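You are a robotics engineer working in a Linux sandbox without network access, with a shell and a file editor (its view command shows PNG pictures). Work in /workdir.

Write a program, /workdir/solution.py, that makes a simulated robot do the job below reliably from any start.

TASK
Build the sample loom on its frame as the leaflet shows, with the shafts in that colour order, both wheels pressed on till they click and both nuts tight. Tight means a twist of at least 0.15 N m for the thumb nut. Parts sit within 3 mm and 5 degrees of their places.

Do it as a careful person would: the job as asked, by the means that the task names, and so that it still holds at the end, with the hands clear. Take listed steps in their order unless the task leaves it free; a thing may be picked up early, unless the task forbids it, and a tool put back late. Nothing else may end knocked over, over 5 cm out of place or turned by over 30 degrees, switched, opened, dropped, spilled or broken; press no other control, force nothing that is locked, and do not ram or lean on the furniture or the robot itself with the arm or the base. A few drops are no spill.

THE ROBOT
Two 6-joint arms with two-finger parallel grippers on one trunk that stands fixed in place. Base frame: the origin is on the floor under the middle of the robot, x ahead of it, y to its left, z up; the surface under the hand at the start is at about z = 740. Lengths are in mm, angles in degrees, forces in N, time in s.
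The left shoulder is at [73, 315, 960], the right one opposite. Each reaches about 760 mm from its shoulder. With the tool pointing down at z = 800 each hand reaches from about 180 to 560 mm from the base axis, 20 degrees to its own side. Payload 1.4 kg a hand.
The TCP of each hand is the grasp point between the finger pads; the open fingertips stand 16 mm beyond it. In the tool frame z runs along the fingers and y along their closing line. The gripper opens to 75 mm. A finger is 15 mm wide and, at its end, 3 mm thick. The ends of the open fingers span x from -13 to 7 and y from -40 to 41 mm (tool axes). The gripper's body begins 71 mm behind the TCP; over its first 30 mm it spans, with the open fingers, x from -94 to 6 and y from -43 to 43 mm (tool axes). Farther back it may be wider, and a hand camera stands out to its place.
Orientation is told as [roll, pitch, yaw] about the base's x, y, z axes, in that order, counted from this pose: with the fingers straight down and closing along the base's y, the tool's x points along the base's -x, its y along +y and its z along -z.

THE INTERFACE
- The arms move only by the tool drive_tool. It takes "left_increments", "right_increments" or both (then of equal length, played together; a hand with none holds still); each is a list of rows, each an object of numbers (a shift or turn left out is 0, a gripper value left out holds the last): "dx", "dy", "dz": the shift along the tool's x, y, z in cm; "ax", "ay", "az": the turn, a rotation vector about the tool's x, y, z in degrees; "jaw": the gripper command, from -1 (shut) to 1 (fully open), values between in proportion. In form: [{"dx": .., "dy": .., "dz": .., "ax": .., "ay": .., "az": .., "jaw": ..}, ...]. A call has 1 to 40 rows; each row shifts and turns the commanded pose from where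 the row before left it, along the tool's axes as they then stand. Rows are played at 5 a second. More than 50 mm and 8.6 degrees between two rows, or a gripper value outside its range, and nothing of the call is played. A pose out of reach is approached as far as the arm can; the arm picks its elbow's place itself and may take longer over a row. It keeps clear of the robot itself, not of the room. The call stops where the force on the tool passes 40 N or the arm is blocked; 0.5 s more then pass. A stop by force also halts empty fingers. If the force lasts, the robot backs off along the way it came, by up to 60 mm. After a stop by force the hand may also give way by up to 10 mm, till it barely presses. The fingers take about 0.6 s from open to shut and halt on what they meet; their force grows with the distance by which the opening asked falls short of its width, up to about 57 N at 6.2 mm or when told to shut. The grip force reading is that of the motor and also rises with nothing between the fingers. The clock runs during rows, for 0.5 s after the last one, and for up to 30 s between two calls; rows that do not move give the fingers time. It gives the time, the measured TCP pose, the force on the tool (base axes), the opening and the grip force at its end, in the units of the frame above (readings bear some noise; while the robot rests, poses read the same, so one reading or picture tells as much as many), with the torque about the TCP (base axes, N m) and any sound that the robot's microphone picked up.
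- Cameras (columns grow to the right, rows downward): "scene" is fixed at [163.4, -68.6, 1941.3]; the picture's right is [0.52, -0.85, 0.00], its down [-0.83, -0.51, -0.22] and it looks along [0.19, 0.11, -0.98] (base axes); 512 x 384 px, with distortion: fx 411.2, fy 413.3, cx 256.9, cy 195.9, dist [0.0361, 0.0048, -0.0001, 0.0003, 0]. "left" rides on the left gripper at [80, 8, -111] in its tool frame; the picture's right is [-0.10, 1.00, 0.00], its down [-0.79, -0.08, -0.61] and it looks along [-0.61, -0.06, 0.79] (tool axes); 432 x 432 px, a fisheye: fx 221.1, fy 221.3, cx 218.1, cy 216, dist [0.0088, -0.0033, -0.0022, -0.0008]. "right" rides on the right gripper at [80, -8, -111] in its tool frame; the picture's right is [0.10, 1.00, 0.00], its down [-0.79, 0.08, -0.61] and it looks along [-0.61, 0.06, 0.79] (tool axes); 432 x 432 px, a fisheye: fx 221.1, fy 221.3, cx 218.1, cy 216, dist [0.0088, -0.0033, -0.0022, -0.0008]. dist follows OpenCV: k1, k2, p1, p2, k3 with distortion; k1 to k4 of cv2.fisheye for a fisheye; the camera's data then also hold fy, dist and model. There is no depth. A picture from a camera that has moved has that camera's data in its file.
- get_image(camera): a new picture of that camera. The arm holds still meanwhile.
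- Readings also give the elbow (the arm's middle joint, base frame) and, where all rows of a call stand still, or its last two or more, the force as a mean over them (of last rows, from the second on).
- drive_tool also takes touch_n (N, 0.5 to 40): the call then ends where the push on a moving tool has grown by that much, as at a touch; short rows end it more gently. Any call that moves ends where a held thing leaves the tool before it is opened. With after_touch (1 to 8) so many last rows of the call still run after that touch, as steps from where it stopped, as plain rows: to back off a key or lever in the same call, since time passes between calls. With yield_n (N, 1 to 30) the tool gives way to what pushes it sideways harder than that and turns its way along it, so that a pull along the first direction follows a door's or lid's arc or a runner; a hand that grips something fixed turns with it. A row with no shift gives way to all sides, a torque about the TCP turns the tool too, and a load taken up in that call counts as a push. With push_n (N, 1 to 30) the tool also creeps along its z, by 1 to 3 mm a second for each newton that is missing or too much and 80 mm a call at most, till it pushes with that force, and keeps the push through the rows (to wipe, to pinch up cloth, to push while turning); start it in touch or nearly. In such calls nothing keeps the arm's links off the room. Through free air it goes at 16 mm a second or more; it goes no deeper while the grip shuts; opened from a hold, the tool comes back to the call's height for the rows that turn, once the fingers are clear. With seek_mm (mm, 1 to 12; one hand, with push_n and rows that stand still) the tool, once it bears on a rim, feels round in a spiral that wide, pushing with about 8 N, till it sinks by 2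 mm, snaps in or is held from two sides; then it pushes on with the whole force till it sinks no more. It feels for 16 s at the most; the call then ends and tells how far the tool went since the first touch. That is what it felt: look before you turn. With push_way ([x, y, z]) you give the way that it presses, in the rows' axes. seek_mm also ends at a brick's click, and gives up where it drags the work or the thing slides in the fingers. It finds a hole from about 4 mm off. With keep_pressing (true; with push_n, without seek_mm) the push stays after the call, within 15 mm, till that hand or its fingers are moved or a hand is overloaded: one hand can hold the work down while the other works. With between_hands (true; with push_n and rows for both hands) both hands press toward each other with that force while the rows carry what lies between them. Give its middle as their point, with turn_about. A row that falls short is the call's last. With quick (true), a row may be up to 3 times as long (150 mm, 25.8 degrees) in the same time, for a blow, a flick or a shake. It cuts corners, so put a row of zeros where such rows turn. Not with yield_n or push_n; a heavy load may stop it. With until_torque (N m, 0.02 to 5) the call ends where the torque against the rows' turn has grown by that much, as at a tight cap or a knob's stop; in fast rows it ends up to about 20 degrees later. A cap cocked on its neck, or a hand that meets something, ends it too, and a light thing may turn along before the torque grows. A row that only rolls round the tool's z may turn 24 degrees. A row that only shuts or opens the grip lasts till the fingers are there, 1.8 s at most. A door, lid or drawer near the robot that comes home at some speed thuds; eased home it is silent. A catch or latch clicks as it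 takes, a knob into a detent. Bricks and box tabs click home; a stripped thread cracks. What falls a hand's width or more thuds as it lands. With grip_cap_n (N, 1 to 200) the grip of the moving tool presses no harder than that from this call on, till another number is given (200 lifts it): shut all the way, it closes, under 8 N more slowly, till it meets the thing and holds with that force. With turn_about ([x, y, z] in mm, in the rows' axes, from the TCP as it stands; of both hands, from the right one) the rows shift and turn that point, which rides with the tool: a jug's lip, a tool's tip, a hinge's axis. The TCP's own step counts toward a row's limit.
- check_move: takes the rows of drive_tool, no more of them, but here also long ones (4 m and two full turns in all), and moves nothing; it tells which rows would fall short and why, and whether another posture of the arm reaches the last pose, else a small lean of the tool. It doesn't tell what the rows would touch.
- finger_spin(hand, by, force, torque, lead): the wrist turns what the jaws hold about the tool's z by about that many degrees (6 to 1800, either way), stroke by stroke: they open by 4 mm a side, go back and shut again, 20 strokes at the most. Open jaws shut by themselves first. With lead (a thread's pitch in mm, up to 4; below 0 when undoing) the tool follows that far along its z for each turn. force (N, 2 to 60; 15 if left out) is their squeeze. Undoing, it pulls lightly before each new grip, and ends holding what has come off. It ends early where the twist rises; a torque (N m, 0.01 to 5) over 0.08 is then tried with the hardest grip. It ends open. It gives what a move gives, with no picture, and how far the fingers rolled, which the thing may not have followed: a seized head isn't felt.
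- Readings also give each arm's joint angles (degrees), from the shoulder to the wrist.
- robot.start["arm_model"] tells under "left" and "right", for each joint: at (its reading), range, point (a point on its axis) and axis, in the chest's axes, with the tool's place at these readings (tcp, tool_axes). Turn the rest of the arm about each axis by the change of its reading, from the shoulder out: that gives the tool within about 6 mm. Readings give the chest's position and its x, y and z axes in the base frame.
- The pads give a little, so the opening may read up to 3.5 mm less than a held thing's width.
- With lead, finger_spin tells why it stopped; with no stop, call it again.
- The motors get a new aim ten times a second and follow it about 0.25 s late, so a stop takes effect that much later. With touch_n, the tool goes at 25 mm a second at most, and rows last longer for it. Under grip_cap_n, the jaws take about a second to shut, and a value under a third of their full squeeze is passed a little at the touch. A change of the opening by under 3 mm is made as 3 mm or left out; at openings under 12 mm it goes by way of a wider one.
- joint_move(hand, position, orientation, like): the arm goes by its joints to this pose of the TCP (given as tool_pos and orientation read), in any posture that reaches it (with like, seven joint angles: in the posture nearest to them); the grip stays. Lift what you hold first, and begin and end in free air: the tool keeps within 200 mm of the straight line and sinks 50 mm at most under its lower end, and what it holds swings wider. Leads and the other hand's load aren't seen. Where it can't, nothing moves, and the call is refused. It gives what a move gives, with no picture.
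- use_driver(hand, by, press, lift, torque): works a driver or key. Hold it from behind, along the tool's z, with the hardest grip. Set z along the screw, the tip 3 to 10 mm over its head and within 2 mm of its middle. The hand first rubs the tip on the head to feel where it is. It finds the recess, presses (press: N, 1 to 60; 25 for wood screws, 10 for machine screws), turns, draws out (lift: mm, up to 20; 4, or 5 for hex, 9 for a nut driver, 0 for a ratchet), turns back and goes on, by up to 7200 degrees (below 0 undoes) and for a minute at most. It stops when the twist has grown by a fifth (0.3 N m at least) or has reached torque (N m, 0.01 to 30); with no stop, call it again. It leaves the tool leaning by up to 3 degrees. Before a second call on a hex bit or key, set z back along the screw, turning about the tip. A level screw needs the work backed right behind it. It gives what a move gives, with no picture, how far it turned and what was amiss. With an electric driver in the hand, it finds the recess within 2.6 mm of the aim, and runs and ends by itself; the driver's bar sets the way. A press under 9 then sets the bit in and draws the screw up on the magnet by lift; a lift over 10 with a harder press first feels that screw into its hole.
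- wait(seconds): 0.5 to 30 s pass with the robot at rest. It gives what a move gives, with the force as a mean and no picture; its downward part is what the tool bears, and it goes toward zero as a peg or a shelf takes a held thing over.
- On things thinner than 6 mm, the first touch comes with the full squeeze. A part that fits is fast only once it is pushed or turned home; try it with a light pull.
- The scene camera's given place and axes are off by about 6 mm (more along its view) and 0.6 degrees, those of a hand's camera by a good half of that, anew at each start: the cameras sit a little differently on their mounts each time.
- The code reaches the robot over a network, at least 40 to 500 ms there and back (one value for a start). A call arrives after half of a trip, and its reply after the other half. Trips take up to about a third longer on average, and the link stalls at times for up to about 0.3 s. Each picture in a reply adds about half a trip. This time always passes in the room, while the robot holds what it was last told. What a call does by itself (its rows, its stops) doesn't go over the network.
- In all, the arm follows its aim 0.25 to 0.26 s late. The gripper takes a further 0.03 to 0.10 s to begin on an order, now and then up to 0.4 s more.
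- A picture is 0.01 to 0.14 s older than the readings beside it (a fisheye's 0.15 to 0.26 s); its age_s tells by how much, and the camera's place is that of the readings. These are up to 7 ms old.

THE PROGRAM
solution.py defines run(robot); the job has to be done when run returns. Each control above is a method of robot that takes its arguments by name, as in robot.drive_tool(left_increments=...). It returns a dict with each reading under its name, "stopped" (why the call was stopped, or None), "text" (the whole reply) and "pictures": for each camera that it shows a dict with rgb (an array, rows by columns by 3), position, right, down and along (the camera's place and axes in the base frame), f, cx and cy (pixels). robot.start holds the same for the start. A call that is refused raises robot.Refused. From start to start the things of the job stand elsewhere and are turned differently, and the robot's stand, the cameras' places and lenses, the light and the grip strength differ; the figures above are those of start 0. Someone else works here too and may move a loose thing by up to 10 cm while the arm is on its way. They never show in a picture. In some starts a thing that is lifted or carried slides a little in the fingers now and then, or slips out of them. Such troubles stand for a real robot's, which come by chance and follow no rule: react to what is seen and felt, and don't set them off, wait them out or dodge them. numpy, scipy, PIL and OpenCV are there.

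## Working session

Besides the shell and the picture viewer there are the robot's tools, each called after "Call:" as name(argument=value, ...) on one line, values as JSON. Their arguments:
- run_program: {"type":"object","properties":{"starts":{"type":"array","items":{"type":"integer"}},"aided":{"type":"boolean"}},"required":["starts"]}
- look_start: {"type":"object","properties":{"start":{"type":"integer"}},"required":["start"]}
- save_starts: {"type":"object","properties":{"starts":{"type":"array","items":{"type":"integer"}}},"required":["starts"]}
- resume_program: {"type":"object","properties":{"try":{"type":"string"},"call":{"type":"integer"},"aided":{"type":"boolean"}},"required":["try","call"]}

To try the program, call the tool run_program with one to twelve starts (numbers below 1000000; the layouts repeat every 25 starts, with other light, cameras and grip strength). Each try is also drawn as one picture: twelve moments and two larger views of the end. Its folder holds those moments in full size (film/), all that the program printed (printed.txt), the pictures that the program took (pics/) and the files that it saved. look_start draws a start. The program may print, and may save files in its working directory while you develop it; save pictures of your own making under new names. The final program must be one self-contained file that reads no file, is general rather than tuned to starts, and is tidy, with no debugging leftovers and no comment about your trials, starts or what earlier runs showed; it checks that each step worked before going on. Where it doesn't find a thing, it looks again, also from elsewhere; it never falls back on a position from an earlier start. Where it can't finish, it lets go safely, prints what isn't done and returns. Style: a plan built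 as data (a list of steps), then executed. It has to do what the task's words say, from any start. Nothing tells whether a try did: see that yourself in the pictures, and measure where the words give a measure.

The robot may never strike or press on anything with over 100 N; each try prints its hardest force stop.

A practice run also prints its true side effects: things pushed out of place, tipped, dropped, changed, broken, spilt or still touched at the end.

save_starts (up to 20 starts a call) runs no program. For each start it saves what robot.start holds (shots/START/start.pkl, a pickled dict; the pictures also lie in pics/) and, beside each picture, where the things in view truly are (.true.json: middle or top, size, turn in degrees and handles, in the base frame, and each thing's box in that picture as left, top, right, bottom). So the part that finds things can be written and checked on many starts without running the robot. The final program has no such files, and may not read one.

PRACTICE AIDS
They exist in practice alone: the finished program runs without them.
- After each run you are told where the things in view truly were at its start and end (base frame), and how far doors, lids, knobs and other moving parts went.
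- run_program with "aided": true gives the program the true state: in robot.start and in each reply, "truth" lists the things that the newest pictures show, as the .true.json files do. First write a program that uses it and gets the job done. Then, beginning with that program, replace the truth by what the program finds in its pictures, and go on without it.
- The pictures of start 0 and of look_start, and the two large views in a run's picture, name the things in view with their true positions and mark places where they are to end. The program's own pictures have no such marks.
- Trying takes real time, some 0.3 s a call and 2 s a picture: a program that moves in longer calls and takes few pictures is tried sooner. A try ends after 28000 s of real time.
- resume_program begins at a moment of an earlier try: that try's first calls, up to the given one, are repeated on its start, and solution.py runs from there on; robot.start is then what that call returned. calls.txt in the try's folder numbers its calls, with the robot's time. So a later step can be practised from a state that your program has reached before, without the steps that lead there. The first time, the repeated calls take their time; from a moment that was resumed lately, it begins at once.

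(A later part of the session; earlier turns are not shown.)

View /workdir/v/a.png

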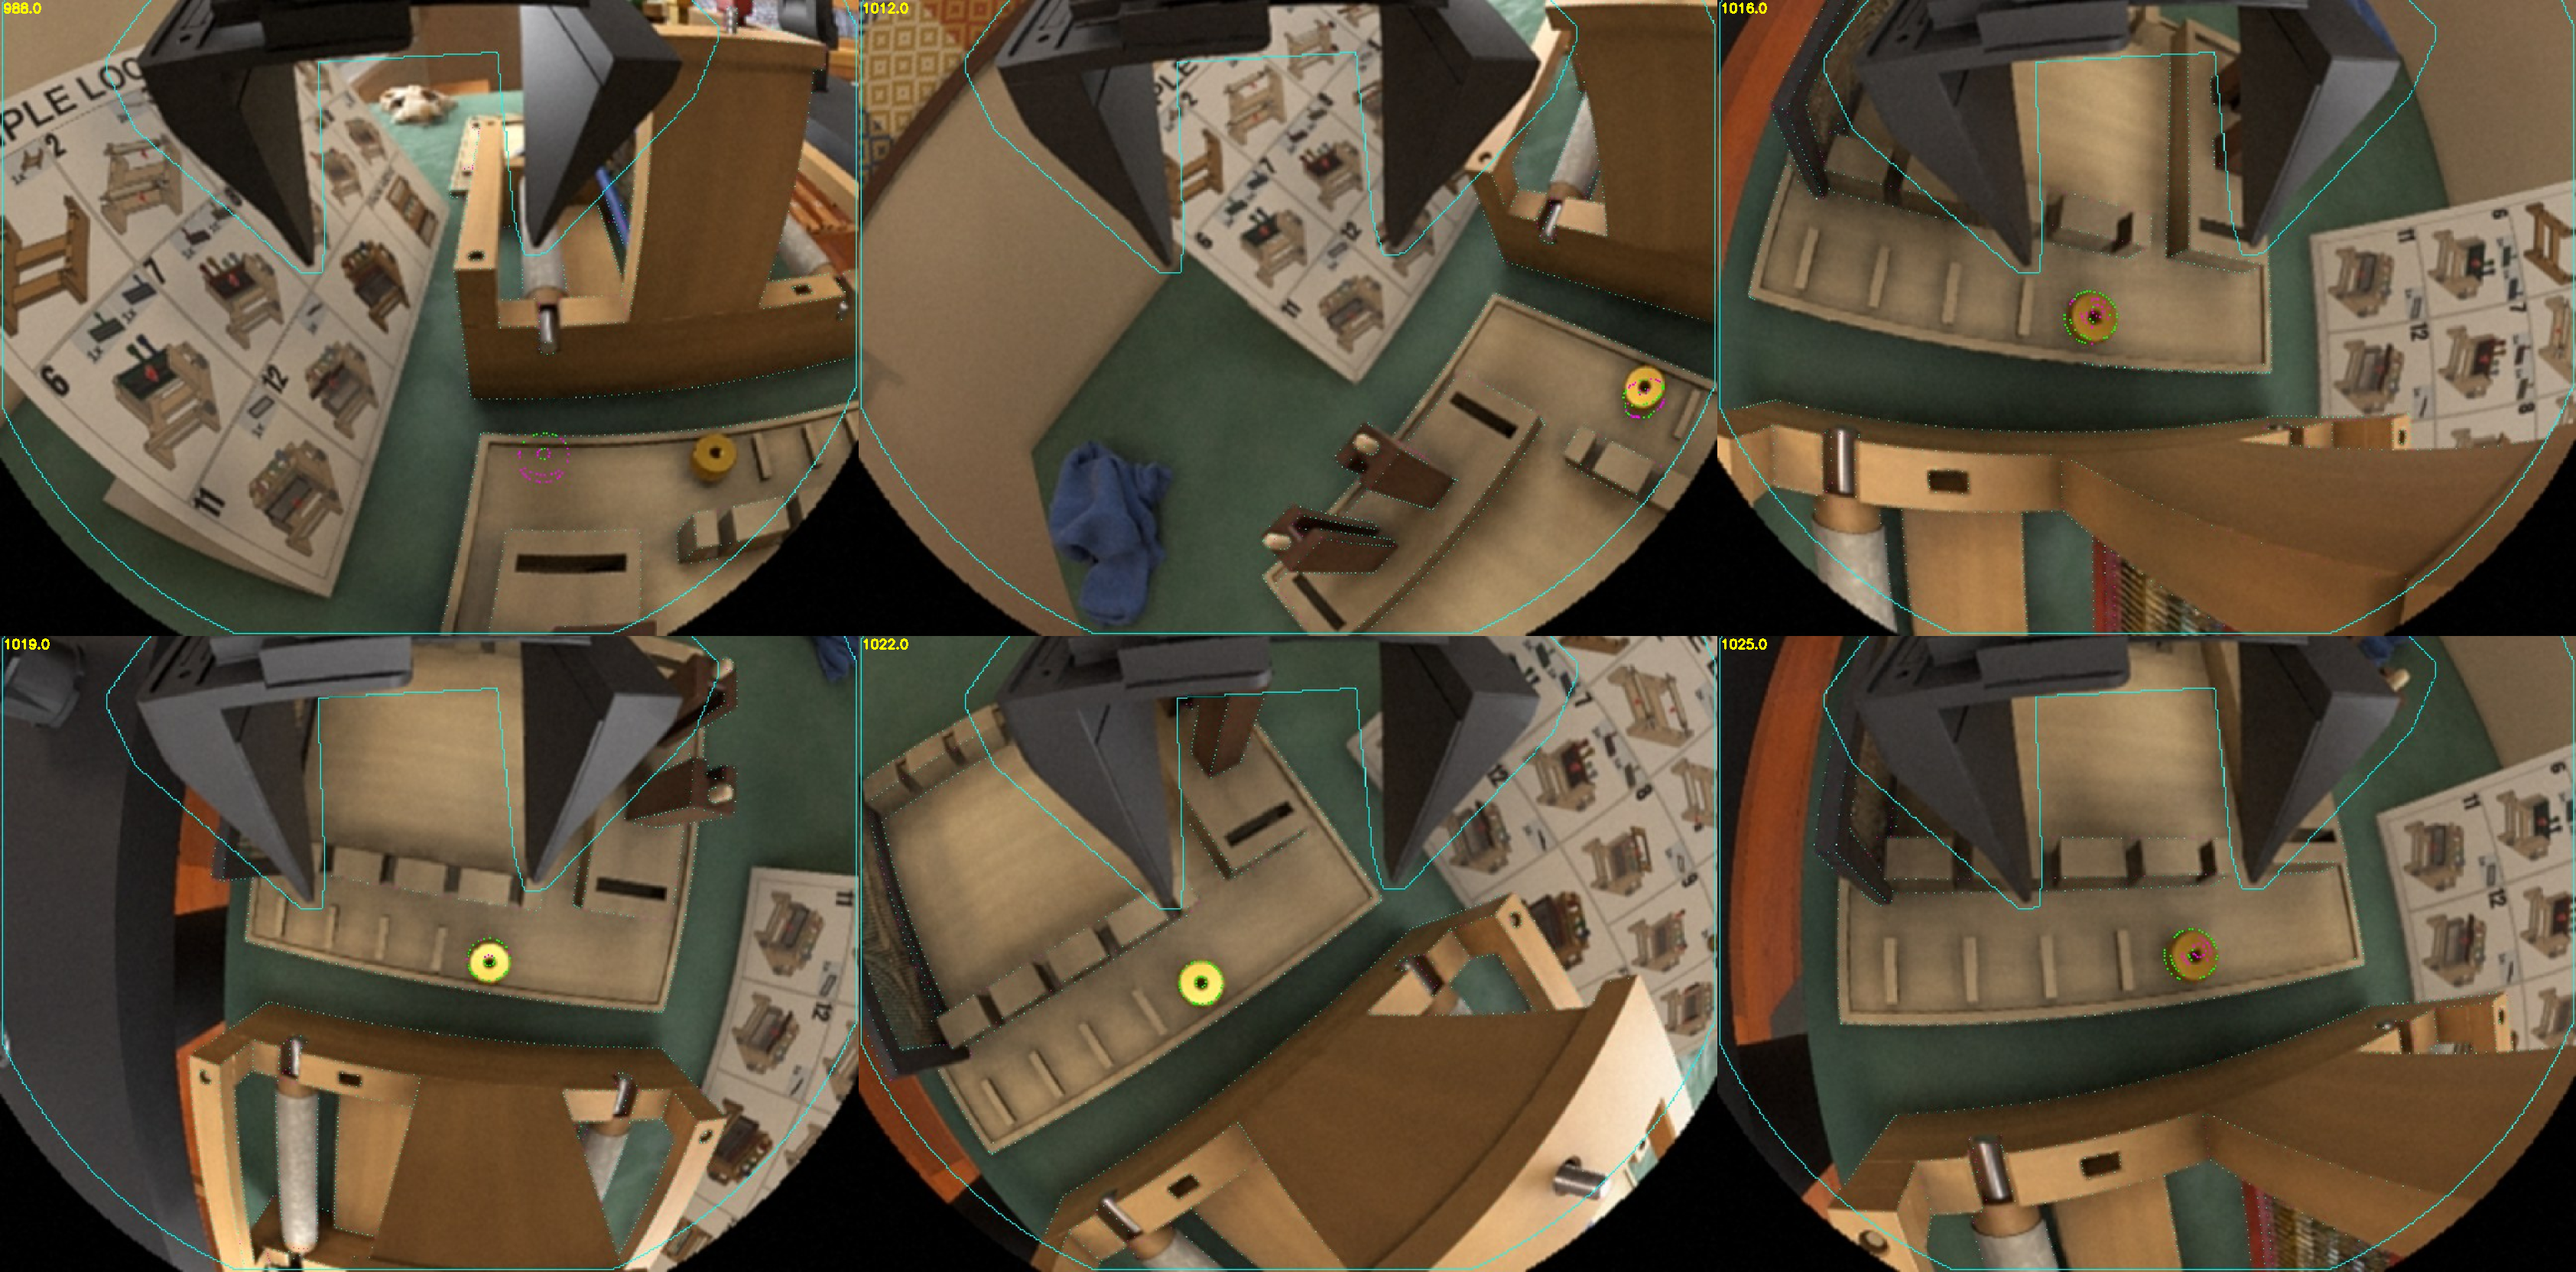

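```bash
cd /workdir && cat src/kin.py src/hand.py | grep -v '^$'; cat devrun.py | head -70; grep -h "robot's body" runs/03[345]*/log.txt | cut -c1-200; python3 sh2.py 035_start305 820,842,846,852,855,858 1.0 3
```

```text
from geo import *
# ---------------------------------------------------------------- the arms' kinematics
SIDE = {"left": -1, "right": 1}
JOINT_MIN = np.array([-148, -88, 2, -88, 2, -118]) * DEG
JOINT_MAX = np.array([173, 118, 175, 88, 178, 118]) * DEG
SHOULDER_OUT, UPPER_ARM, FOREARM, WRIST = 20.0, 264.0, (245.0, 60.0), 74.0
FLANGE_TO_TOOL = pose((166.3, 0, -44), [[0, 0, 1], [0, 1, 0], [-1, 0, 0]])
TOOL_TO_FLANGE = inv(FLANGE_TO_TOOL)
def arm_base(hand):
    return np.array([60.0, -300.0 * SIDE[hand], 960.0])
def link_poses(hand, q):
    """The pose of each link, at its joint, and last that of the tool."""
    s = SIDE[hand]
    steps = [(arm_base(hand), Z * s * q[0]), (X * SHOULDER_OUT, Y * q[1]), (Z * UPPER_ARM, Y * (q[2] - np.pi / 2)),
             (X * FOREARM[0] + Z * FOREARM[1], Y * q[3]), (X * WRIST, Z * s * (np.pi / 2 - q[4])), (X * 0, X * s * q[5])]
    links = [np.eye(4)]
    for position, turn in steps:
        links.append(links[-1] @ pose(position, rot(turn)))
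    return links[1:] + [links[-1] @ FLANGE_TO_TOOL]
def forward(hand, q):
    return link_poses(hand, q)[-1]
def jacobian(hand, q):
    """The tool's shift and turn, in base axes, for each joint."""
    *links, tool = link_poses(hand, q)
    s = SIDE[hand]
    axes = np.array([link[:3, :3] @ a for link, a in zip(links, (Z * s, Y, Y, Y, -Z * s, X * s))])
    return np.c_[np.cross(axes, tool[:3, 3] - np.array([link[:3, 3] for link in links])), axes].T
def inverse(hand, tool, offsets):
    """Joint angles for tool poses, and the margin (degrees) left to the limits of joints that read less by the offsets."""
    s = SIDE[hand]
    flange = tool @ TOOL_TO_FLANGE
    x, y, z = np.moveaxis(flange[..., :3, 3] - arm_base(hand), -1, 0)
    heading = np.arctan2(y, x)
    cos, sin = np.cos(heading)[..., None], np.sin(heading)[..., None]
    ahead, across = cos * flange[..., 0, :] + sin * flange[..., 1, :], cos * flange[..., 1, :] - sin * flange[..., 0, :]
    pitch, swing = np.arctan2(-flange[..., 2, 0], ahead[..., 0]), np.arcsin(np.clip(across[..., 0], -1, 1))
    roll = np.arctan2(-across[..., 2], across[..., 1])
    out, up = np.hypot(x, y) - SHOULDER_OUT - WRIST * np.cos(pitch), z + WRIST * np.sin(pitch)
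    span, fore = np.hypot(out, up), np.hypot(*FOREARM)
    bend = np.arccos(np.clip((span ** 2 - UPPER_ARM ** 2 - fore ** 2) / (2 * UPPER_ARM * fore), -1, 1))
    shoulder = np.arctan2(out, up) - np.arctan2(fore * np.sin(bend), UPPER_ARM + fore * np.cos(bend))
    elbow = bend + np.arctan2(FOREARM[1], FOREARM[0])
    q = np.stack([s * heading, shoulder, elbow, pitch + np.pi / 2 - shoulder - elbow, np.pi / 2 - s * swing, s * roll], -1)
    return q, np.minimum(np.minimum(q - offsets - JOINT_MIN, JOINT_MAX + offsets - q).min(-1) / DEG, (UPPER_ARM + fore - span) / 2)
from track import *
# ---------------------------------------------------------------- the shape of the hand (tool axes)
FINGER_SECTIONS = np.array([(16, -9, 5.5, 3), (-12, -33, 5.5, 7.5), (-30, -50, 6.5, 14), (-46, -69, 7.5, 23), (-55, -92, 9, 27), (-72, -92, 9, 27)])
def finger_points(opening, step):
    """Points all over both fingers, from their sections (z, lowest x, highest x, thickness)."""
    points = []
    for z in np.union1d(np.linspace(16, -72, int(88 / step) + 1), [-55]):
        low, high, thick = (np.interp(-z, -FINGER_SECTIONS[:, 0], FINGER_SECTIONS[:, i]) for i in (1, 2, 3))
        points += [(x, y, z) for x in np.linspace(low, high, int((high - low) / step) + 2) for y in (0, thick)]
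    one = np.array(points) + Y * opening / 2
    return one, one * (1, -1, 1)
HAND_BALLS = np.array([(x, y, -84, 15) for x in np.linspace(-82, -3, 5) for y in np.linspace(-29, 29, 4)]
                      + [(-44, 0, z, 31) for z in (-112, -132, -152, -175)] + [(x, 0, -126, 11) for x in (-5, 12, 29, 46, 63)]
                      + [(88, y, -121, 19) for y in both(8)], float)
TABLE = Shape([box("table", (150, 1500), both(1500), (0, TABLE_Z))], 500)
STAND = Shape([box("black", (-200, 161), both(485), (0, 878)), box("black", (-200, 133), both(375), (878, 908)),
               box("black", (-100, 0), both(45), (895, 2000))] + [box("black", (0, 125), (s * 245, s * 355), (895, 1005)) for s in both(1)], 500)
def as_balls(points, radius=0.0):
    return np.c_[points, np.full(len(points), radius)]
def moved_balls(t, balls):
    return np.c_[apply(t, balls[:, :3]), balls[:, 3]]
@functools.lru_cache(maxsize=None)
def hand_balls(opening, step=8):
    return np.vstack([as_balls(np.vstack(finger_points(opening, step))), HAND_BALLS])
LINK_BALLS = {1: as_balls(np.linspace((0, 0, 140), (0, 0, UPPER_ARM), 4), 42), 2: as_balls(np.linspace((30, 0, 50), (215, 0, 60), 6), 38),
              3: np.array([(0, -14, 0, 32), (0, 14, 0, 32), (30, 0, 20, 35), (WRIST, 0, 45, 37), (WRIST, 0, 72, 37)], float)}
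def arm_balls(hand, q, opening):
    """Balls (x, y, z, radius) that cover the hand and the links."""
    links = link_poses(hand, q)
    return np.vstack([moved_balls(links[-1], hand_balls(round(opening)))] + [moved_balls(links[k], b) for k, b in LINK_BALLS.items()])
def clearance(balls, bodies, enough=30.0):
    """The least gap between the balls and the bodies (shape, pose); no more than enough."""
    least = enough
    for shape, place in bodies:
        local = apply(inv(place), balls[:, :3])
        near = np.maximum(shape.bounds[0] - local, local - shape.bounds[1]).max(1) - balls[:, 3] < least
        if near.any():
            least = min(least, (shape.distance(local[near]) - balls[near, 3]).min())
    return least
def gap_between(a, b, enough=30.0):
    """The least gap between two sets of balls; no more than enough."""
    for _ in range(2):
        low, high = (b[:, :3] - b[:, 3:]).min(0) - enough, (b[:, :3] + b[:, 3:]).max(0) + enough
        a, b = b, a[((a[:, :3] + a[:, 3:] > low) & (a[:, :3] - a[:, 3:] < high)).all(1)]
        if not len(b):
            return enough
    return min(enough, (cdist(a[:, :3], b[:, :3]) - a[:, 3:] - b[:, 3]).min())
def outline_mask(picture, outlines, margin=3):
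    mask = np.zeros(picture.rgb.shape[:2], np.uint8)
    for points in outlines:
        if (points[:, 2] > 0).any():
            cv2.fillConvexPoly(mask, cv2.convexHull(np.round(picture.project(points[points[:, 2] > 0])).astype(np.int32)), 1)
    return cv2.dilate(mask, np.ones((2 * margin + 1,) * 2)) > 0
def own_hand_mask(picture, arm):
    palm = np.array([(x, y, z) for x in (-92, 7) for y in np.linspace(-48, 48, 9) for z in (-68, -110)])
    return outline_mask(picture, [apply(inv(arm.camera.value), points) for points in (*finger_points(arm.opening, 15), palm)])
def hands_mask(picture, arm):
    """The pixels in an arm's camera that its own hand and the other arm take up."""
    other, to_camera = arm.other, inv(arm.camera.place)
    fingers = [apply(to_camera @ other.place, points[part]) for points in finger_points(other.opening, 8)
               for part in (points[:, 2] > -17, points[:, 2] < -7)]
    balls = moved_balls(to_camera, arm_balls(other.hand, other.joints, 0))
    outlines = [ball[:3] + ball[3] * unit(np.mgrid[-1:2, -1:2, -1:2].reshape(3, -1).T) for ball in balls[balls[:, 3] > 0]]
    return own_hand_mask(picture, arm) | outline_mask(picture, fingers, 0) | outline_mask(picture, outlines)
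import pickle,os,time,traceback
np.set_printoptions(precision=1,suppress=True,linewidth=200)
class TimeUp(BaseException): pass
class Counted:
    cap=1e9;last=None
    def __init__(self,robot): self.robot=robot;self.n=0;self.start=robot.start;self.Refused=robot.Refused;self.t=0;self.T={}
    def __getattr__(self,k):
        f=getattr(self.robot,k)
        def g(**a):
            if self.t>self.cap: raise TimeUp()
            self.n+=1;t0=time.time();r=f(**a)
            if k=='joint_move' and self.last: log('   >> jump',a['hand'],np.array(r[a['hand']+'_tool_pos'])-self.last[a['hand']+'_tool_pos'])
            if k!='get_image': self.last=r
            T=self.T.setdefault(k,[0,0,0]);T[0]+=1;T[1]+=time.time()-t0;T[2]+=r.get('time_s',self.t)-self.t;self.t=r.get('time_s',self.t)
            for line in r['text'].split('\n'):
                if any(w in line.lower() for w in ('sound','heard','click','thud','crack','short')): log('   >>',k,line[:200])
            if r.get('stopped'): log('   >> stopped',k,r['stopped'])
            return r
        return g
LOGF=open('log.txt','a',buffering=1) if os.path.basename(os.getcwd())!='workdir' else open('/tmp/log.txt','w')
def log(*a): print(*[np.array2string(x,separator=' ').replace('\n','') if isinstance(x,np.ndarray) else (f'{x:.2f}' if isinstance(x,float) else x) for x in a],file=LOGF)
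def state_of(b):
    M=b.belief.members;ix=lambda t:None if t is None else M.index(t)
    return dict(belief=b.belief.save(),parents=[ix(getattr(m,'parent',None)) for m in M],scene=[ix(t) for t in b.scene],placed=[ix(t) for t in b.placed],lay={ix(t):v for t,v in b.lay.items()},stood=b.rack_stood,vouched=[ix(t) for t in b.vouched],
      arms={h:dict({k:getattr(a,k) for k in ('q','play_state','opening','known_command','trim','lens','reply')},load=ix(a.load),grasp=a.grasp and tuple(a.grasp)) for h,a in b.arms.items()})
def restore(b,s):
    M=b.belief.members;n=len(b.belief.cov);b.belief.restore(s['belief']);b.belief.cov=np.pad(b.belief.cov,(0,n-len(b.belief.cov)));b.scene=[M[i] for i in s['scene']]
    b.placed={M[i] for i in s.get('placed',[])};b.lay={M[i]:v for i,v in s.get('lay',{}).items()};b.rack_stood=s.get('stood');b.vouched={M[i] for i in s.get('vouched',[])}
    for m,p in zip(M,s['parents']):
        if hasattr(m,'parent'): m.parent=None if p is None else M[p]
    for h,a in b.arms.items():
        d=dict(s['arms'][h]);d['load']=None if d['load'] is None else M[d['load']];d['grasp']=d['grasp'] and Grasp(*d['grasp']);d.setdefault('known_command',d.pop('command',None));a.__dict__.update(d)
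def overlay(p,s=2):
    im=cv2.resize(np.ascontiguousarray(p.rgb[:,:,::-1]),None,fx=s,fy=s,interpolation=cv2.INTER_CUBIC)
    m=cv2.resize((p.room>0).astype(np.uint8),None,fx=s,fy=s,interpolation=cv2.INTER_NEAREST)
    cv2.drawContours(im,cv2.findContours(m,cv2.RETR_LIST,cv2.CHAIN_APPROX_NONE)[0],-1,(255,255,0),1)
    for k,(e,w,d) in enumerate(p.fits[:1]+p.fits[1:][-1:]):
        for q,ww in zip(e['pixel']+e['normal']*d[:,None],w):
            x,y=np.round((q+0.5)*s-0.5).astype(int);im[y:y+1+k,x:x+1+k]=((0,255,0) if k else (255,255,0)) if ww>0.4 else (255,0,255)
    return np.ascontiguousarray(im[:int(320*s)][::-1,::-1])
class Dev(Builder):
    def __init__(self,robot):
        self.R=Counted(robot);super().__init__(self.R);self.t0=time.time();os.makedirs('o',exist_ok=True)
    def snap(self,*arms):
        P=super().snap(*arms)
        pickle.dump((state_of(self),[a.hand for a in arms]),open(f'o/{self.R.n:04d}.pkl','wb'))
        return P
    def note(self,tag,*w):
        for a in self.arms.values():
            if getattr(a,'held_up',None): log('   >> held up',a.hand,*a.held_up);a.held_up=None
        head=f'{self.R.n:4d} {self.R.t:5.0f}s {tag}'
        if tag in('look','found','survey'):
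            cv2.imwrite(f'o/{self.R.n:04d}.jpg',np.hstack([overlay(p) for p in w[1]]),[cv2.IMWRITE_JPEG_QUALITY,88])
            if tag=='look': log(head,w[0].kind,len(w[1]),'share',float(w[2][0]),'seen',int(w[2][2]),w[2][3])
            elif tag=='found': log(head,w[0].kind,float(w[1][0].share),w[0].place[:3,3],rotvec(w[0].place[:3,:3])/DEG)
            else: log(head,int(w[0].seen),float(w[0].share))
        elif tag=='chain': log(head,*[f'{h.arm.hand} c={h.cost:.1f} p={h.grasp.tool[:3,3].round()} z={h.grasp.tool[:3,2].round(1)} y={h.grasp.tool[:3,1].round(1)} |' for h in w[0]])
        else: log(head,*w)
    def checkpoint(self,name):
        pickle.dump(state_of(self),open(f'cp_{self.R.n}.pkl','wb'));log(f'=== {name} call {self.R.n} t {self.R.t:.0f} real {time.time()-self.t0:.0f} cpu {time.process_time():.0f}',*[f'{k[:3]} {v[0]}/{v[1]:.0f}/{v[2]:.0f}' for k,v in self.R.T.items()])
    def carry_out(self,step):
        self.checkpoint(step.part)
        try: return super().carry_out(step)
        except Exception:
            log(traceback.format_exc());raise
    def review(self):
        self.checkpoint('review');r=super().review();log('amiss',[s.part for s in r]);return r
    def resume(self,run,call):
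        restore(self,pickle.load(open(f'/workdir/runs/{run}/cp_{call}.pkl','rb')));self.R.n=call
STEP={s.part:s for s in PLAN}
   >> drive_tool left hand out of reach, approached as far as the arm can: row 4 (row 4: the arm would meet the robot's body; short by 4.0 mm and 0.0 degrees)
   >> drive_tool left hand out of reach, approached as far as the arm can: row 5 (row 5: the arm would meet the robot's body; short by 22.0 mm and 4.0 degrees)
   >> drive_tool left hand out of reach, approached as far as the arm can: row 8 (row 8: the arm would meet the robot's body; short by 5.0 mm and 6.0 degrees)
```

View /workdir/v/a.png

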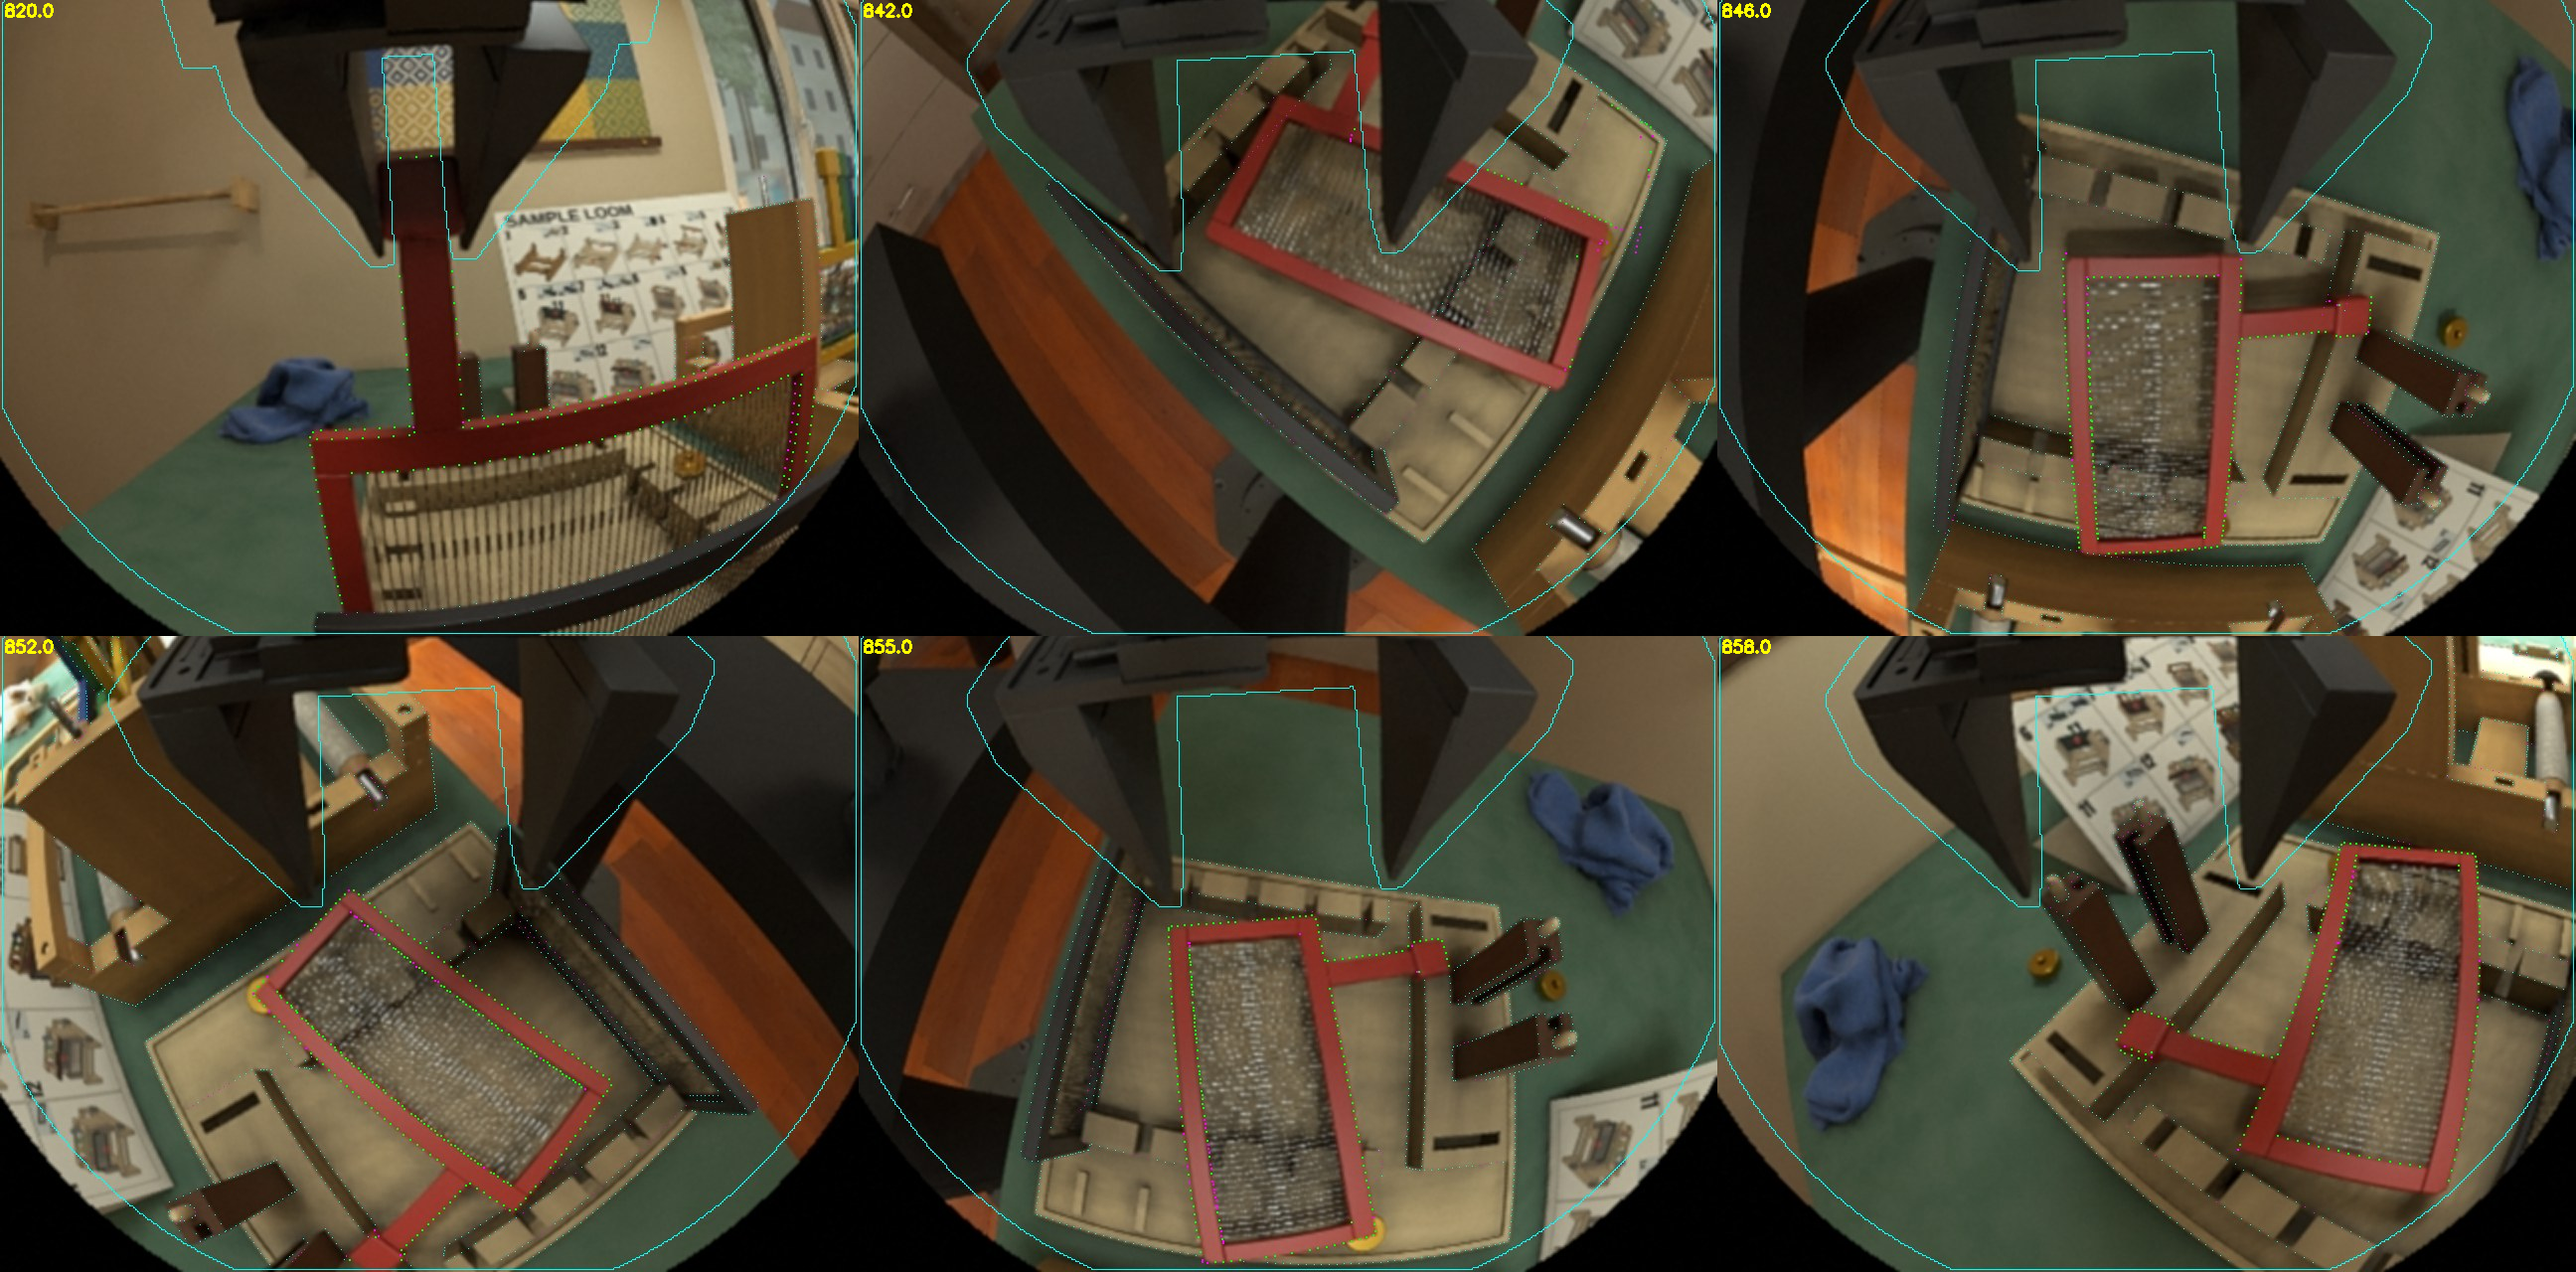

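```bash
cd /workdir && sed -n '778,783p;790,794p;800,803p' runs/035_start305/calls.txt | cut -c1-400; sed -n 1,96p src/kit.py | grep -v '^$' | cut -c1-170; cat z1.py | head -20; grep -n "TROUBLE" -B3 runs/035_start318/log.txt runs/035_start324/log.txt runs/035_start309/log.txt runs/035_start322/log.txt | cut -c1-200
```

```text
778 1354.4 s drive_tool
779 1357.2 s drive_tool
780 1358.6 s drive_tool
781 1359.5 s joint_move
782 1360.8 s drive_tool
783 1363.8 s drive_tool
790 1380.7 s drive_tool
791 1382.6 s drive_tool
792 1384.2 s drive_tool
793 1384.9 s joint_move
794 1386.3 s drive_tool
800 1396.2 s drive_tool
801 1398.3 s drive_tool
802 1399.1 s joint_move
803 1400.4 s drive_tool
from shapes import *
# ---------------------------------------------------------------- the kit (x to the back of the loom, y to its left)
RAIL_TOP, CORNER_TOP, AXLE_HEIGHT, SIDE_Y = 75.2, 100.3, 58.0, 113.0
ROLLER_X, BEAM_X = {"front": -112.0, "back": 108.0}, {"front": -149.0, "back": 149.0}
POST_X, ARM_X = 18.0, -70.0
POST_HEIGHT, ARM_HEIGHT, TENON = 145.0, 95.0, 24.0
GROOVES = {"red": -27.0, "yellow": -9.0, "green": 9.0, "blue": 27.0}
LEAFLET_LEAN = pose(turn=rot(Y * 28.3 * DEG))
KNOBS = {"red": 66.0, "yellow": 22.0, "green": -22.0, "blue": -66.0}
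def gaps_left(span, cuts):
    """The pieces of a span that remain between the cuts."""
    return np.reshape(sorted([*span, *np.ravel(cuts)]), (-1, 2))
def frame_solids():
    mortises = [ARM_X + np.array(both(7.5)), POST_X + np.array(both(25.5))]
    slots = [x + np.array(both(6.5)) for x in ROLLER_X.values()]
    solids = [box("wood", x, both(101), (4, 25)) for x in ((-89.8, -30.2), (40.5, 100))]
    for s in both(1):
        y, z = (s * 101, s * 125), (52, RAIL_TOP)
        solids += [box("wood", both(160), y, (4, 52))] + [box("wood", x, y, z) for x in gaps_left(both(160), mortises + slots)]
        for x in mortises:
            solids += [box("wood", x, s * wall, z) for wall in gaps_left((101, 125), (108.5, 117.5))]
            solids += [box("hole", x, (s * 108.5, s * 117.5), (52, RAIL_TOP - 0.1))]
        for e in both(1):
            solids += [box("wood", (e * 138, e * 160), y, (RAIL_TOP, CORNER_TOP)),
                       rod("peg", 2, (e * BEAM_X["back"], s * SIDE_Y), 3.8, (CORNER_TOP, CORNER_TOP + 14))]
    return solids
def tray_floor(x, y):
    return ([box("tray", x, y, (0, 8))] + [box("tray", rim, y, (8, 12)) for rim in ((x[0], x[0] + 6), (x[1] - 6, x[1]))]
            + [box("tray", x, rim, (8, 12)) for rim in ((y[0], y[0] + 6), (y[1] - 6, y[1]))])
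def tray_solids():
    cradles = gaps_left((-135.5, -35.5), (-122, -108, -62, -48))
    return (tray_floor((-146.3, 238.3), both(150)) + [box("tray", x, (s * 105, s * 121), (8, 30)) for x in cradles for s in both(1)]
            + [box("tray", (131, 226), (s * 87, s * 99), (8, 18)) for s in both(1)])
def rack_solids():
    combs = [box("tray", (-17, 185), (s * 80, s * 100), (8, 38)) for s in both(1)]
    return tray_floor((-27, 303), (-167.3, 123.4)) + combs + [box("tray", (213, 279), (-95, 106), (8, 35.3))]
def grooved(material, half, height, grooves, tenon):
    ribs = gaps_left(both(half), [x + np.array(both(4.5)) for x in grooves])
    return ([box(material, both(half), (-4, 12), (0, height)), box(material, both(tenon), both(4), (-TENON, 0))]
            + [box(material, x, (-12, -4), (0, height)) for x in ribs])
def sash(material, height):
    return ([box(material, both(4), both(108), z) for z in ((0, 13), (height - 13, height))]
            + [box(material, both(4), (s * 96, s * 108), (13, height - 13)) for s in both(1)]
            + [box("wires", both(0.3), both(96), (13, height - 13))])
def holes(y, radius, height):
    return [rod("hole", 2, (0, at), radius, (-0.1, height + 0.1)) for at in both(y)]
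def kit_shapes():
    solids = {
        "frame": frame_solids(), "tray": tray_solids(), "rack": rack_solids(), "leaflet": [box("cloth", (0, 1), both(210.5), (0, 302.5))],
        "roller": [rod("cloth", 1, (0, 0), 15.3, both(87)), rod("wood", 1, (0, 0), 13.7, both(100.3)),
                   rod("steel", 1, (0, 0), 5.7, (-126.5, 127)), rod("steel", 1, (0, 0), 4.6, (-140, -126.5))],
        "wheel": [rod("black", 1, (0, 0), 23.6, both(9)), rod("hole", 1, (0, 0), 4.8, both(9.1))],
        "beam": [box("wood", both(11), both(125), (0, 18))] + holes(SIDE_Y, 4.4, 18),
        "post": grooved("wood", 44, POST_HEIGHT, GROOVES.values(), 25) + [rod("steel", 2, (0, 0), 2.9, (POST_HEIGHT, 168.7))],
        "top": [box("wood", (s * 38, s * 51), both(128), (0, 12)) for s in both(1)]
        + [box("wood", both(38), (s * 89, s * 128), (0, 12)) for s in both(1)] + holes(SIDE_Y, 3.8, 12),
        "nut": [rod("brass", 2, (0, 0), 13.85, (7, 16)), rod("brass", 2, (0, 0), 6.8, (0, 7)), rod("hole", 2, (0, 0), 3.3, (-0.1, 16.1))],
        "arm": grooved("dark", 13, ARM_HEIGHT, [0], 7) + [rod("peg", 2, (0, 4), 3.3, (ARM_HEIGHT, 107.5))],
        "reed": sash("black", 93),
        "cap": [box("dark", both(12), both(128), (0, 18)), box("dark", both(6.8), both(38), (18, 34))] + holes(117, 4.1, 18)}
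    for colour, y in KNOBS.items():
        solids[colour] = sash(colour, 100) + [box(colour, both(4), (y - 8, y + 8), (100, 164)),
                                              box(colour, both(6.3), (y - 12, y + 12), (164, 188))]
    return {kind: Shape(parts, 2.5 if kind == "nut" else 5.0) for kind, parts in solids.items()}
# How the kit is packed: each part's kind, its holder and its pose there.
PACKING = {
    "front roller": ("roller", "tray", yawed(-115, 0, 27)), "back roller": ("roller", "tray", yawed(-55, 0, 27)),
    "front beam": ("beam", "tray", yawed(0, 0, 8)), "back beam": ("beam", "tray", yawed(52, 0, 8)),
    "beater cap": ("cap", "tray", yawed(105, 0, 8)), "castle top": ("top", "tray", yawed(178, 0, 18)),
    "reed": ("reed", "rack", yawed(0, 0, 12)),
    **{colour + " shaft": (colour, "rack", yawed(42 * (i + 1), 0, 12)) for i, colour in enumerate(GROOVES)},
    "left post": ("post", "rack", yawed(246, 88, 36)), "right post": ("post", "rack", yawed(246, -77, 36, 180)),
    "left beater arm": ("arm", "rack", yawed(246, 33, 36)), "right beater arm": ("arm", "rack", yawed(246, -22, 36, 180)),
    "front wheel": ("wheel", "rack", yawed(21, -140, 32)), "back wheel": ("wheel", "rack", yawed(101, -140, 32)),
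    "right nut": ("nut", "rack", yawed(183, -140, 8)), "left nut": ("nut", "rack", yawed(263, -140, 8))}
# crops around a part: z1.py "[(run,part,[calls])]" half cols -> v/a.png (each view raw, with the model's edges)
import sys; sys.path.insert(0,'/workdir')
from t12 import *
def crop(b,arm,p,part,half,size=220,edges=True,at=None):
    c=p.project(apply(inv(arm.camera.place),(apply(part.place,part.shape.bounds.mean(0)) if at is None else at)[None]))[0];s=size/2/half
    M=np.array([[-s,0,size/2+s*c[0]],[0,-s,size/2+s*c[1]]]);im=cv2.warpAffine(np.ascontiguousarray(p.rgb[:,:,::-1]),M,(size,size),flags=cv2.INTER_CUBIC)
    im=(255*(im/255.)**0.7).astype(np.uint8)
    if edges:
        sc=b.scene if part in b.scene else b.scene+[part]
        e=visible_edges(p,arm.camera.place,[(t.shape,t.place) for t in sc],[sc.index(part)])
        for q in e['pixel']@M[:,:2].T+M[:,2]:
            x,y=np.round(q).astype(int)
            if 0<=x<size and 0<=y<size: im[y,x]=(255,255,0)
    return im
if __name__=='__main__':
    T=[];half=float(sys.argv[2])
    for run,name,cs in eval(sys.argv[1]):
        for c in cs:
            b,arms,pics=load(run if isinstance(run,str) else '034_start%d'%run,c)
            for a,p in zip(arms,pics):
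runs/035_start318/log.txt-171-=== front beam call 341 t 709 real 1170 cpu 155 joi 11/13/10 dri 174/723/625 wai 64/96/75 get 92/135/0
runs/035_start318/log.txt-172- 341   709s chain right c=6.0 p=[ 0.  2. 19.] z=[ 0.  0. -1.] y=[1. 0. 0.] |
runs/035_start318/log.txt-173-   >> drive_tool left hand out of reach, approached as far as the arm can: row 7 (row 7: the arm would meet the other arm; short by 34.0 mm and 1.0 degrees)
runs/035_start318/log.txt:174: 342   714s TROUBLE the left arm was stopped: out of reach
--
runs/035_start318/log.txt-336- 722  1393s closing [ 4.4  1.   0.9 -0.2  0.4  0.1] [-0.  -0.1  0.3 -0.1 -0.1  0.1]
runs/035_start318/log.txt-337- 725  1403s closing [ 4.1  0.5  0.4 -0.   0.5  0.1] [-0.1 -0.  -0.1  0.2 -0.2  0.1]
runs/035_start318/log.txt-338- 728  1414s closing [ 5.5  0.5  0.6 -0.2  0.6  0.2] [-0.1  0.  -0.   0.3 -0.1  0. ]
runs/035_start318/log.txt:339: 730  1419s TROUBLE the jaws did not get round it
--
runs/035_start324/log.txt-520-1227  2414s look arm 1 share 0.00 seen 0 
runs/035_start324/log.txt-521-1228  2418s closing [-0.8  0.1 -0.6 -0.1 -0.   0.2] [ 0.1 -0.1  0.1 -0.1  0.   0.1]
runs/035_start324/log.txt-522-1234  2425s look arm 2 share 0.80 seen 33 
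runs/035_start324/log.txt:523:1234  2425s TROUBLE could not get a hold on it that suits its place
--
runs/035_start324/log.txt-545-1288  2516s seated? [[-0.1  0.4  0. ] [-0.1  0.5  0. ]] [0.1 0.1] 82.06 0.87
runs/035_start324/log.txt-546-=== reed call 1288 t 2516 real 4372 cpu 220 joi 49/53/44 dri 727/3292/2213 wai 216/339/260 get 296/425/0
runs/035_start324/log.txt-547-1288  2516s chain right c=5.5 p=[ 0. -6. 95.] z=[ 0.   0.3 -0.9] y=[-1.  0.  0.] |
runs/035_start324/log.txt:548:1291  2529s TROUBLE found no free way for the right arm
--
runs/035_start309/log.txt-119-   >> jump left [-0.5 -0.7  0.1]
runs/035_start309/log.txt-120- 259   565s look wheel 2 share 0.59 seen 30 
runs/035_start309/log.txt-121- 263   571s look wheel 2 share 0.41 seen 29 
runs/035_start309/log.txt:122: 263   571s TROUBLE it is not where it was
--
runs/035_start309/log.txt-355- 783  1583s chain right c=7.7 p=[  -8. -108.   12.] z=[ 0.6  0.  -0.8] y=[0. 1. 0.] |
runs/035_start309/log.txt-356-   >> jump left [-0.7  0.2 -0.2]
runs/035_start309/log.txt-357- 792  1607s look top 1 share 0.29 seen 139 WIDE
runs/035_start309/log.txt:358: 792  1607s TROUBLE it is not where it was
--
runs/035_start309/log.txt-544-1259  2658s look arm 2 share 0.71 seen 57 
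runs/035_start309/log.txt-545-1259  2658s chain left c=0.0 p=[-3. -0. 47.] z=[-1.   0.  -0.2] y=[-0. -1.  0.] |
runs/035_start309/log.txt-546-1268  2679s look arm 1 share 0.68 seen 8 SLID [10.8 -0.   2.2]
runs/035_start309/log.txt:547:1268  2679s TROUBLE a move is out of the left arm's reach
--
runs/035_start322/log.txt-174- 400   777s seated? [[-1.6 -0.2  0. ] [ 2.5  0.1  0. ]] [ 5.3 15.1] 105.69 0.21
runs/035_start322/log.txt-175- 403   784s look beam 1 share 0.18 seen 123 
runs/035_start322/log.txt-176- 403   784s seated? [[-1.6 -0.2  0. ] [ 2.5  0.1  0. ]] [ 5.3 15.1] 123.66 0.18
runs/035_start322/log.txt:177: 403   784s TROUBLE it does not sit in its place
```

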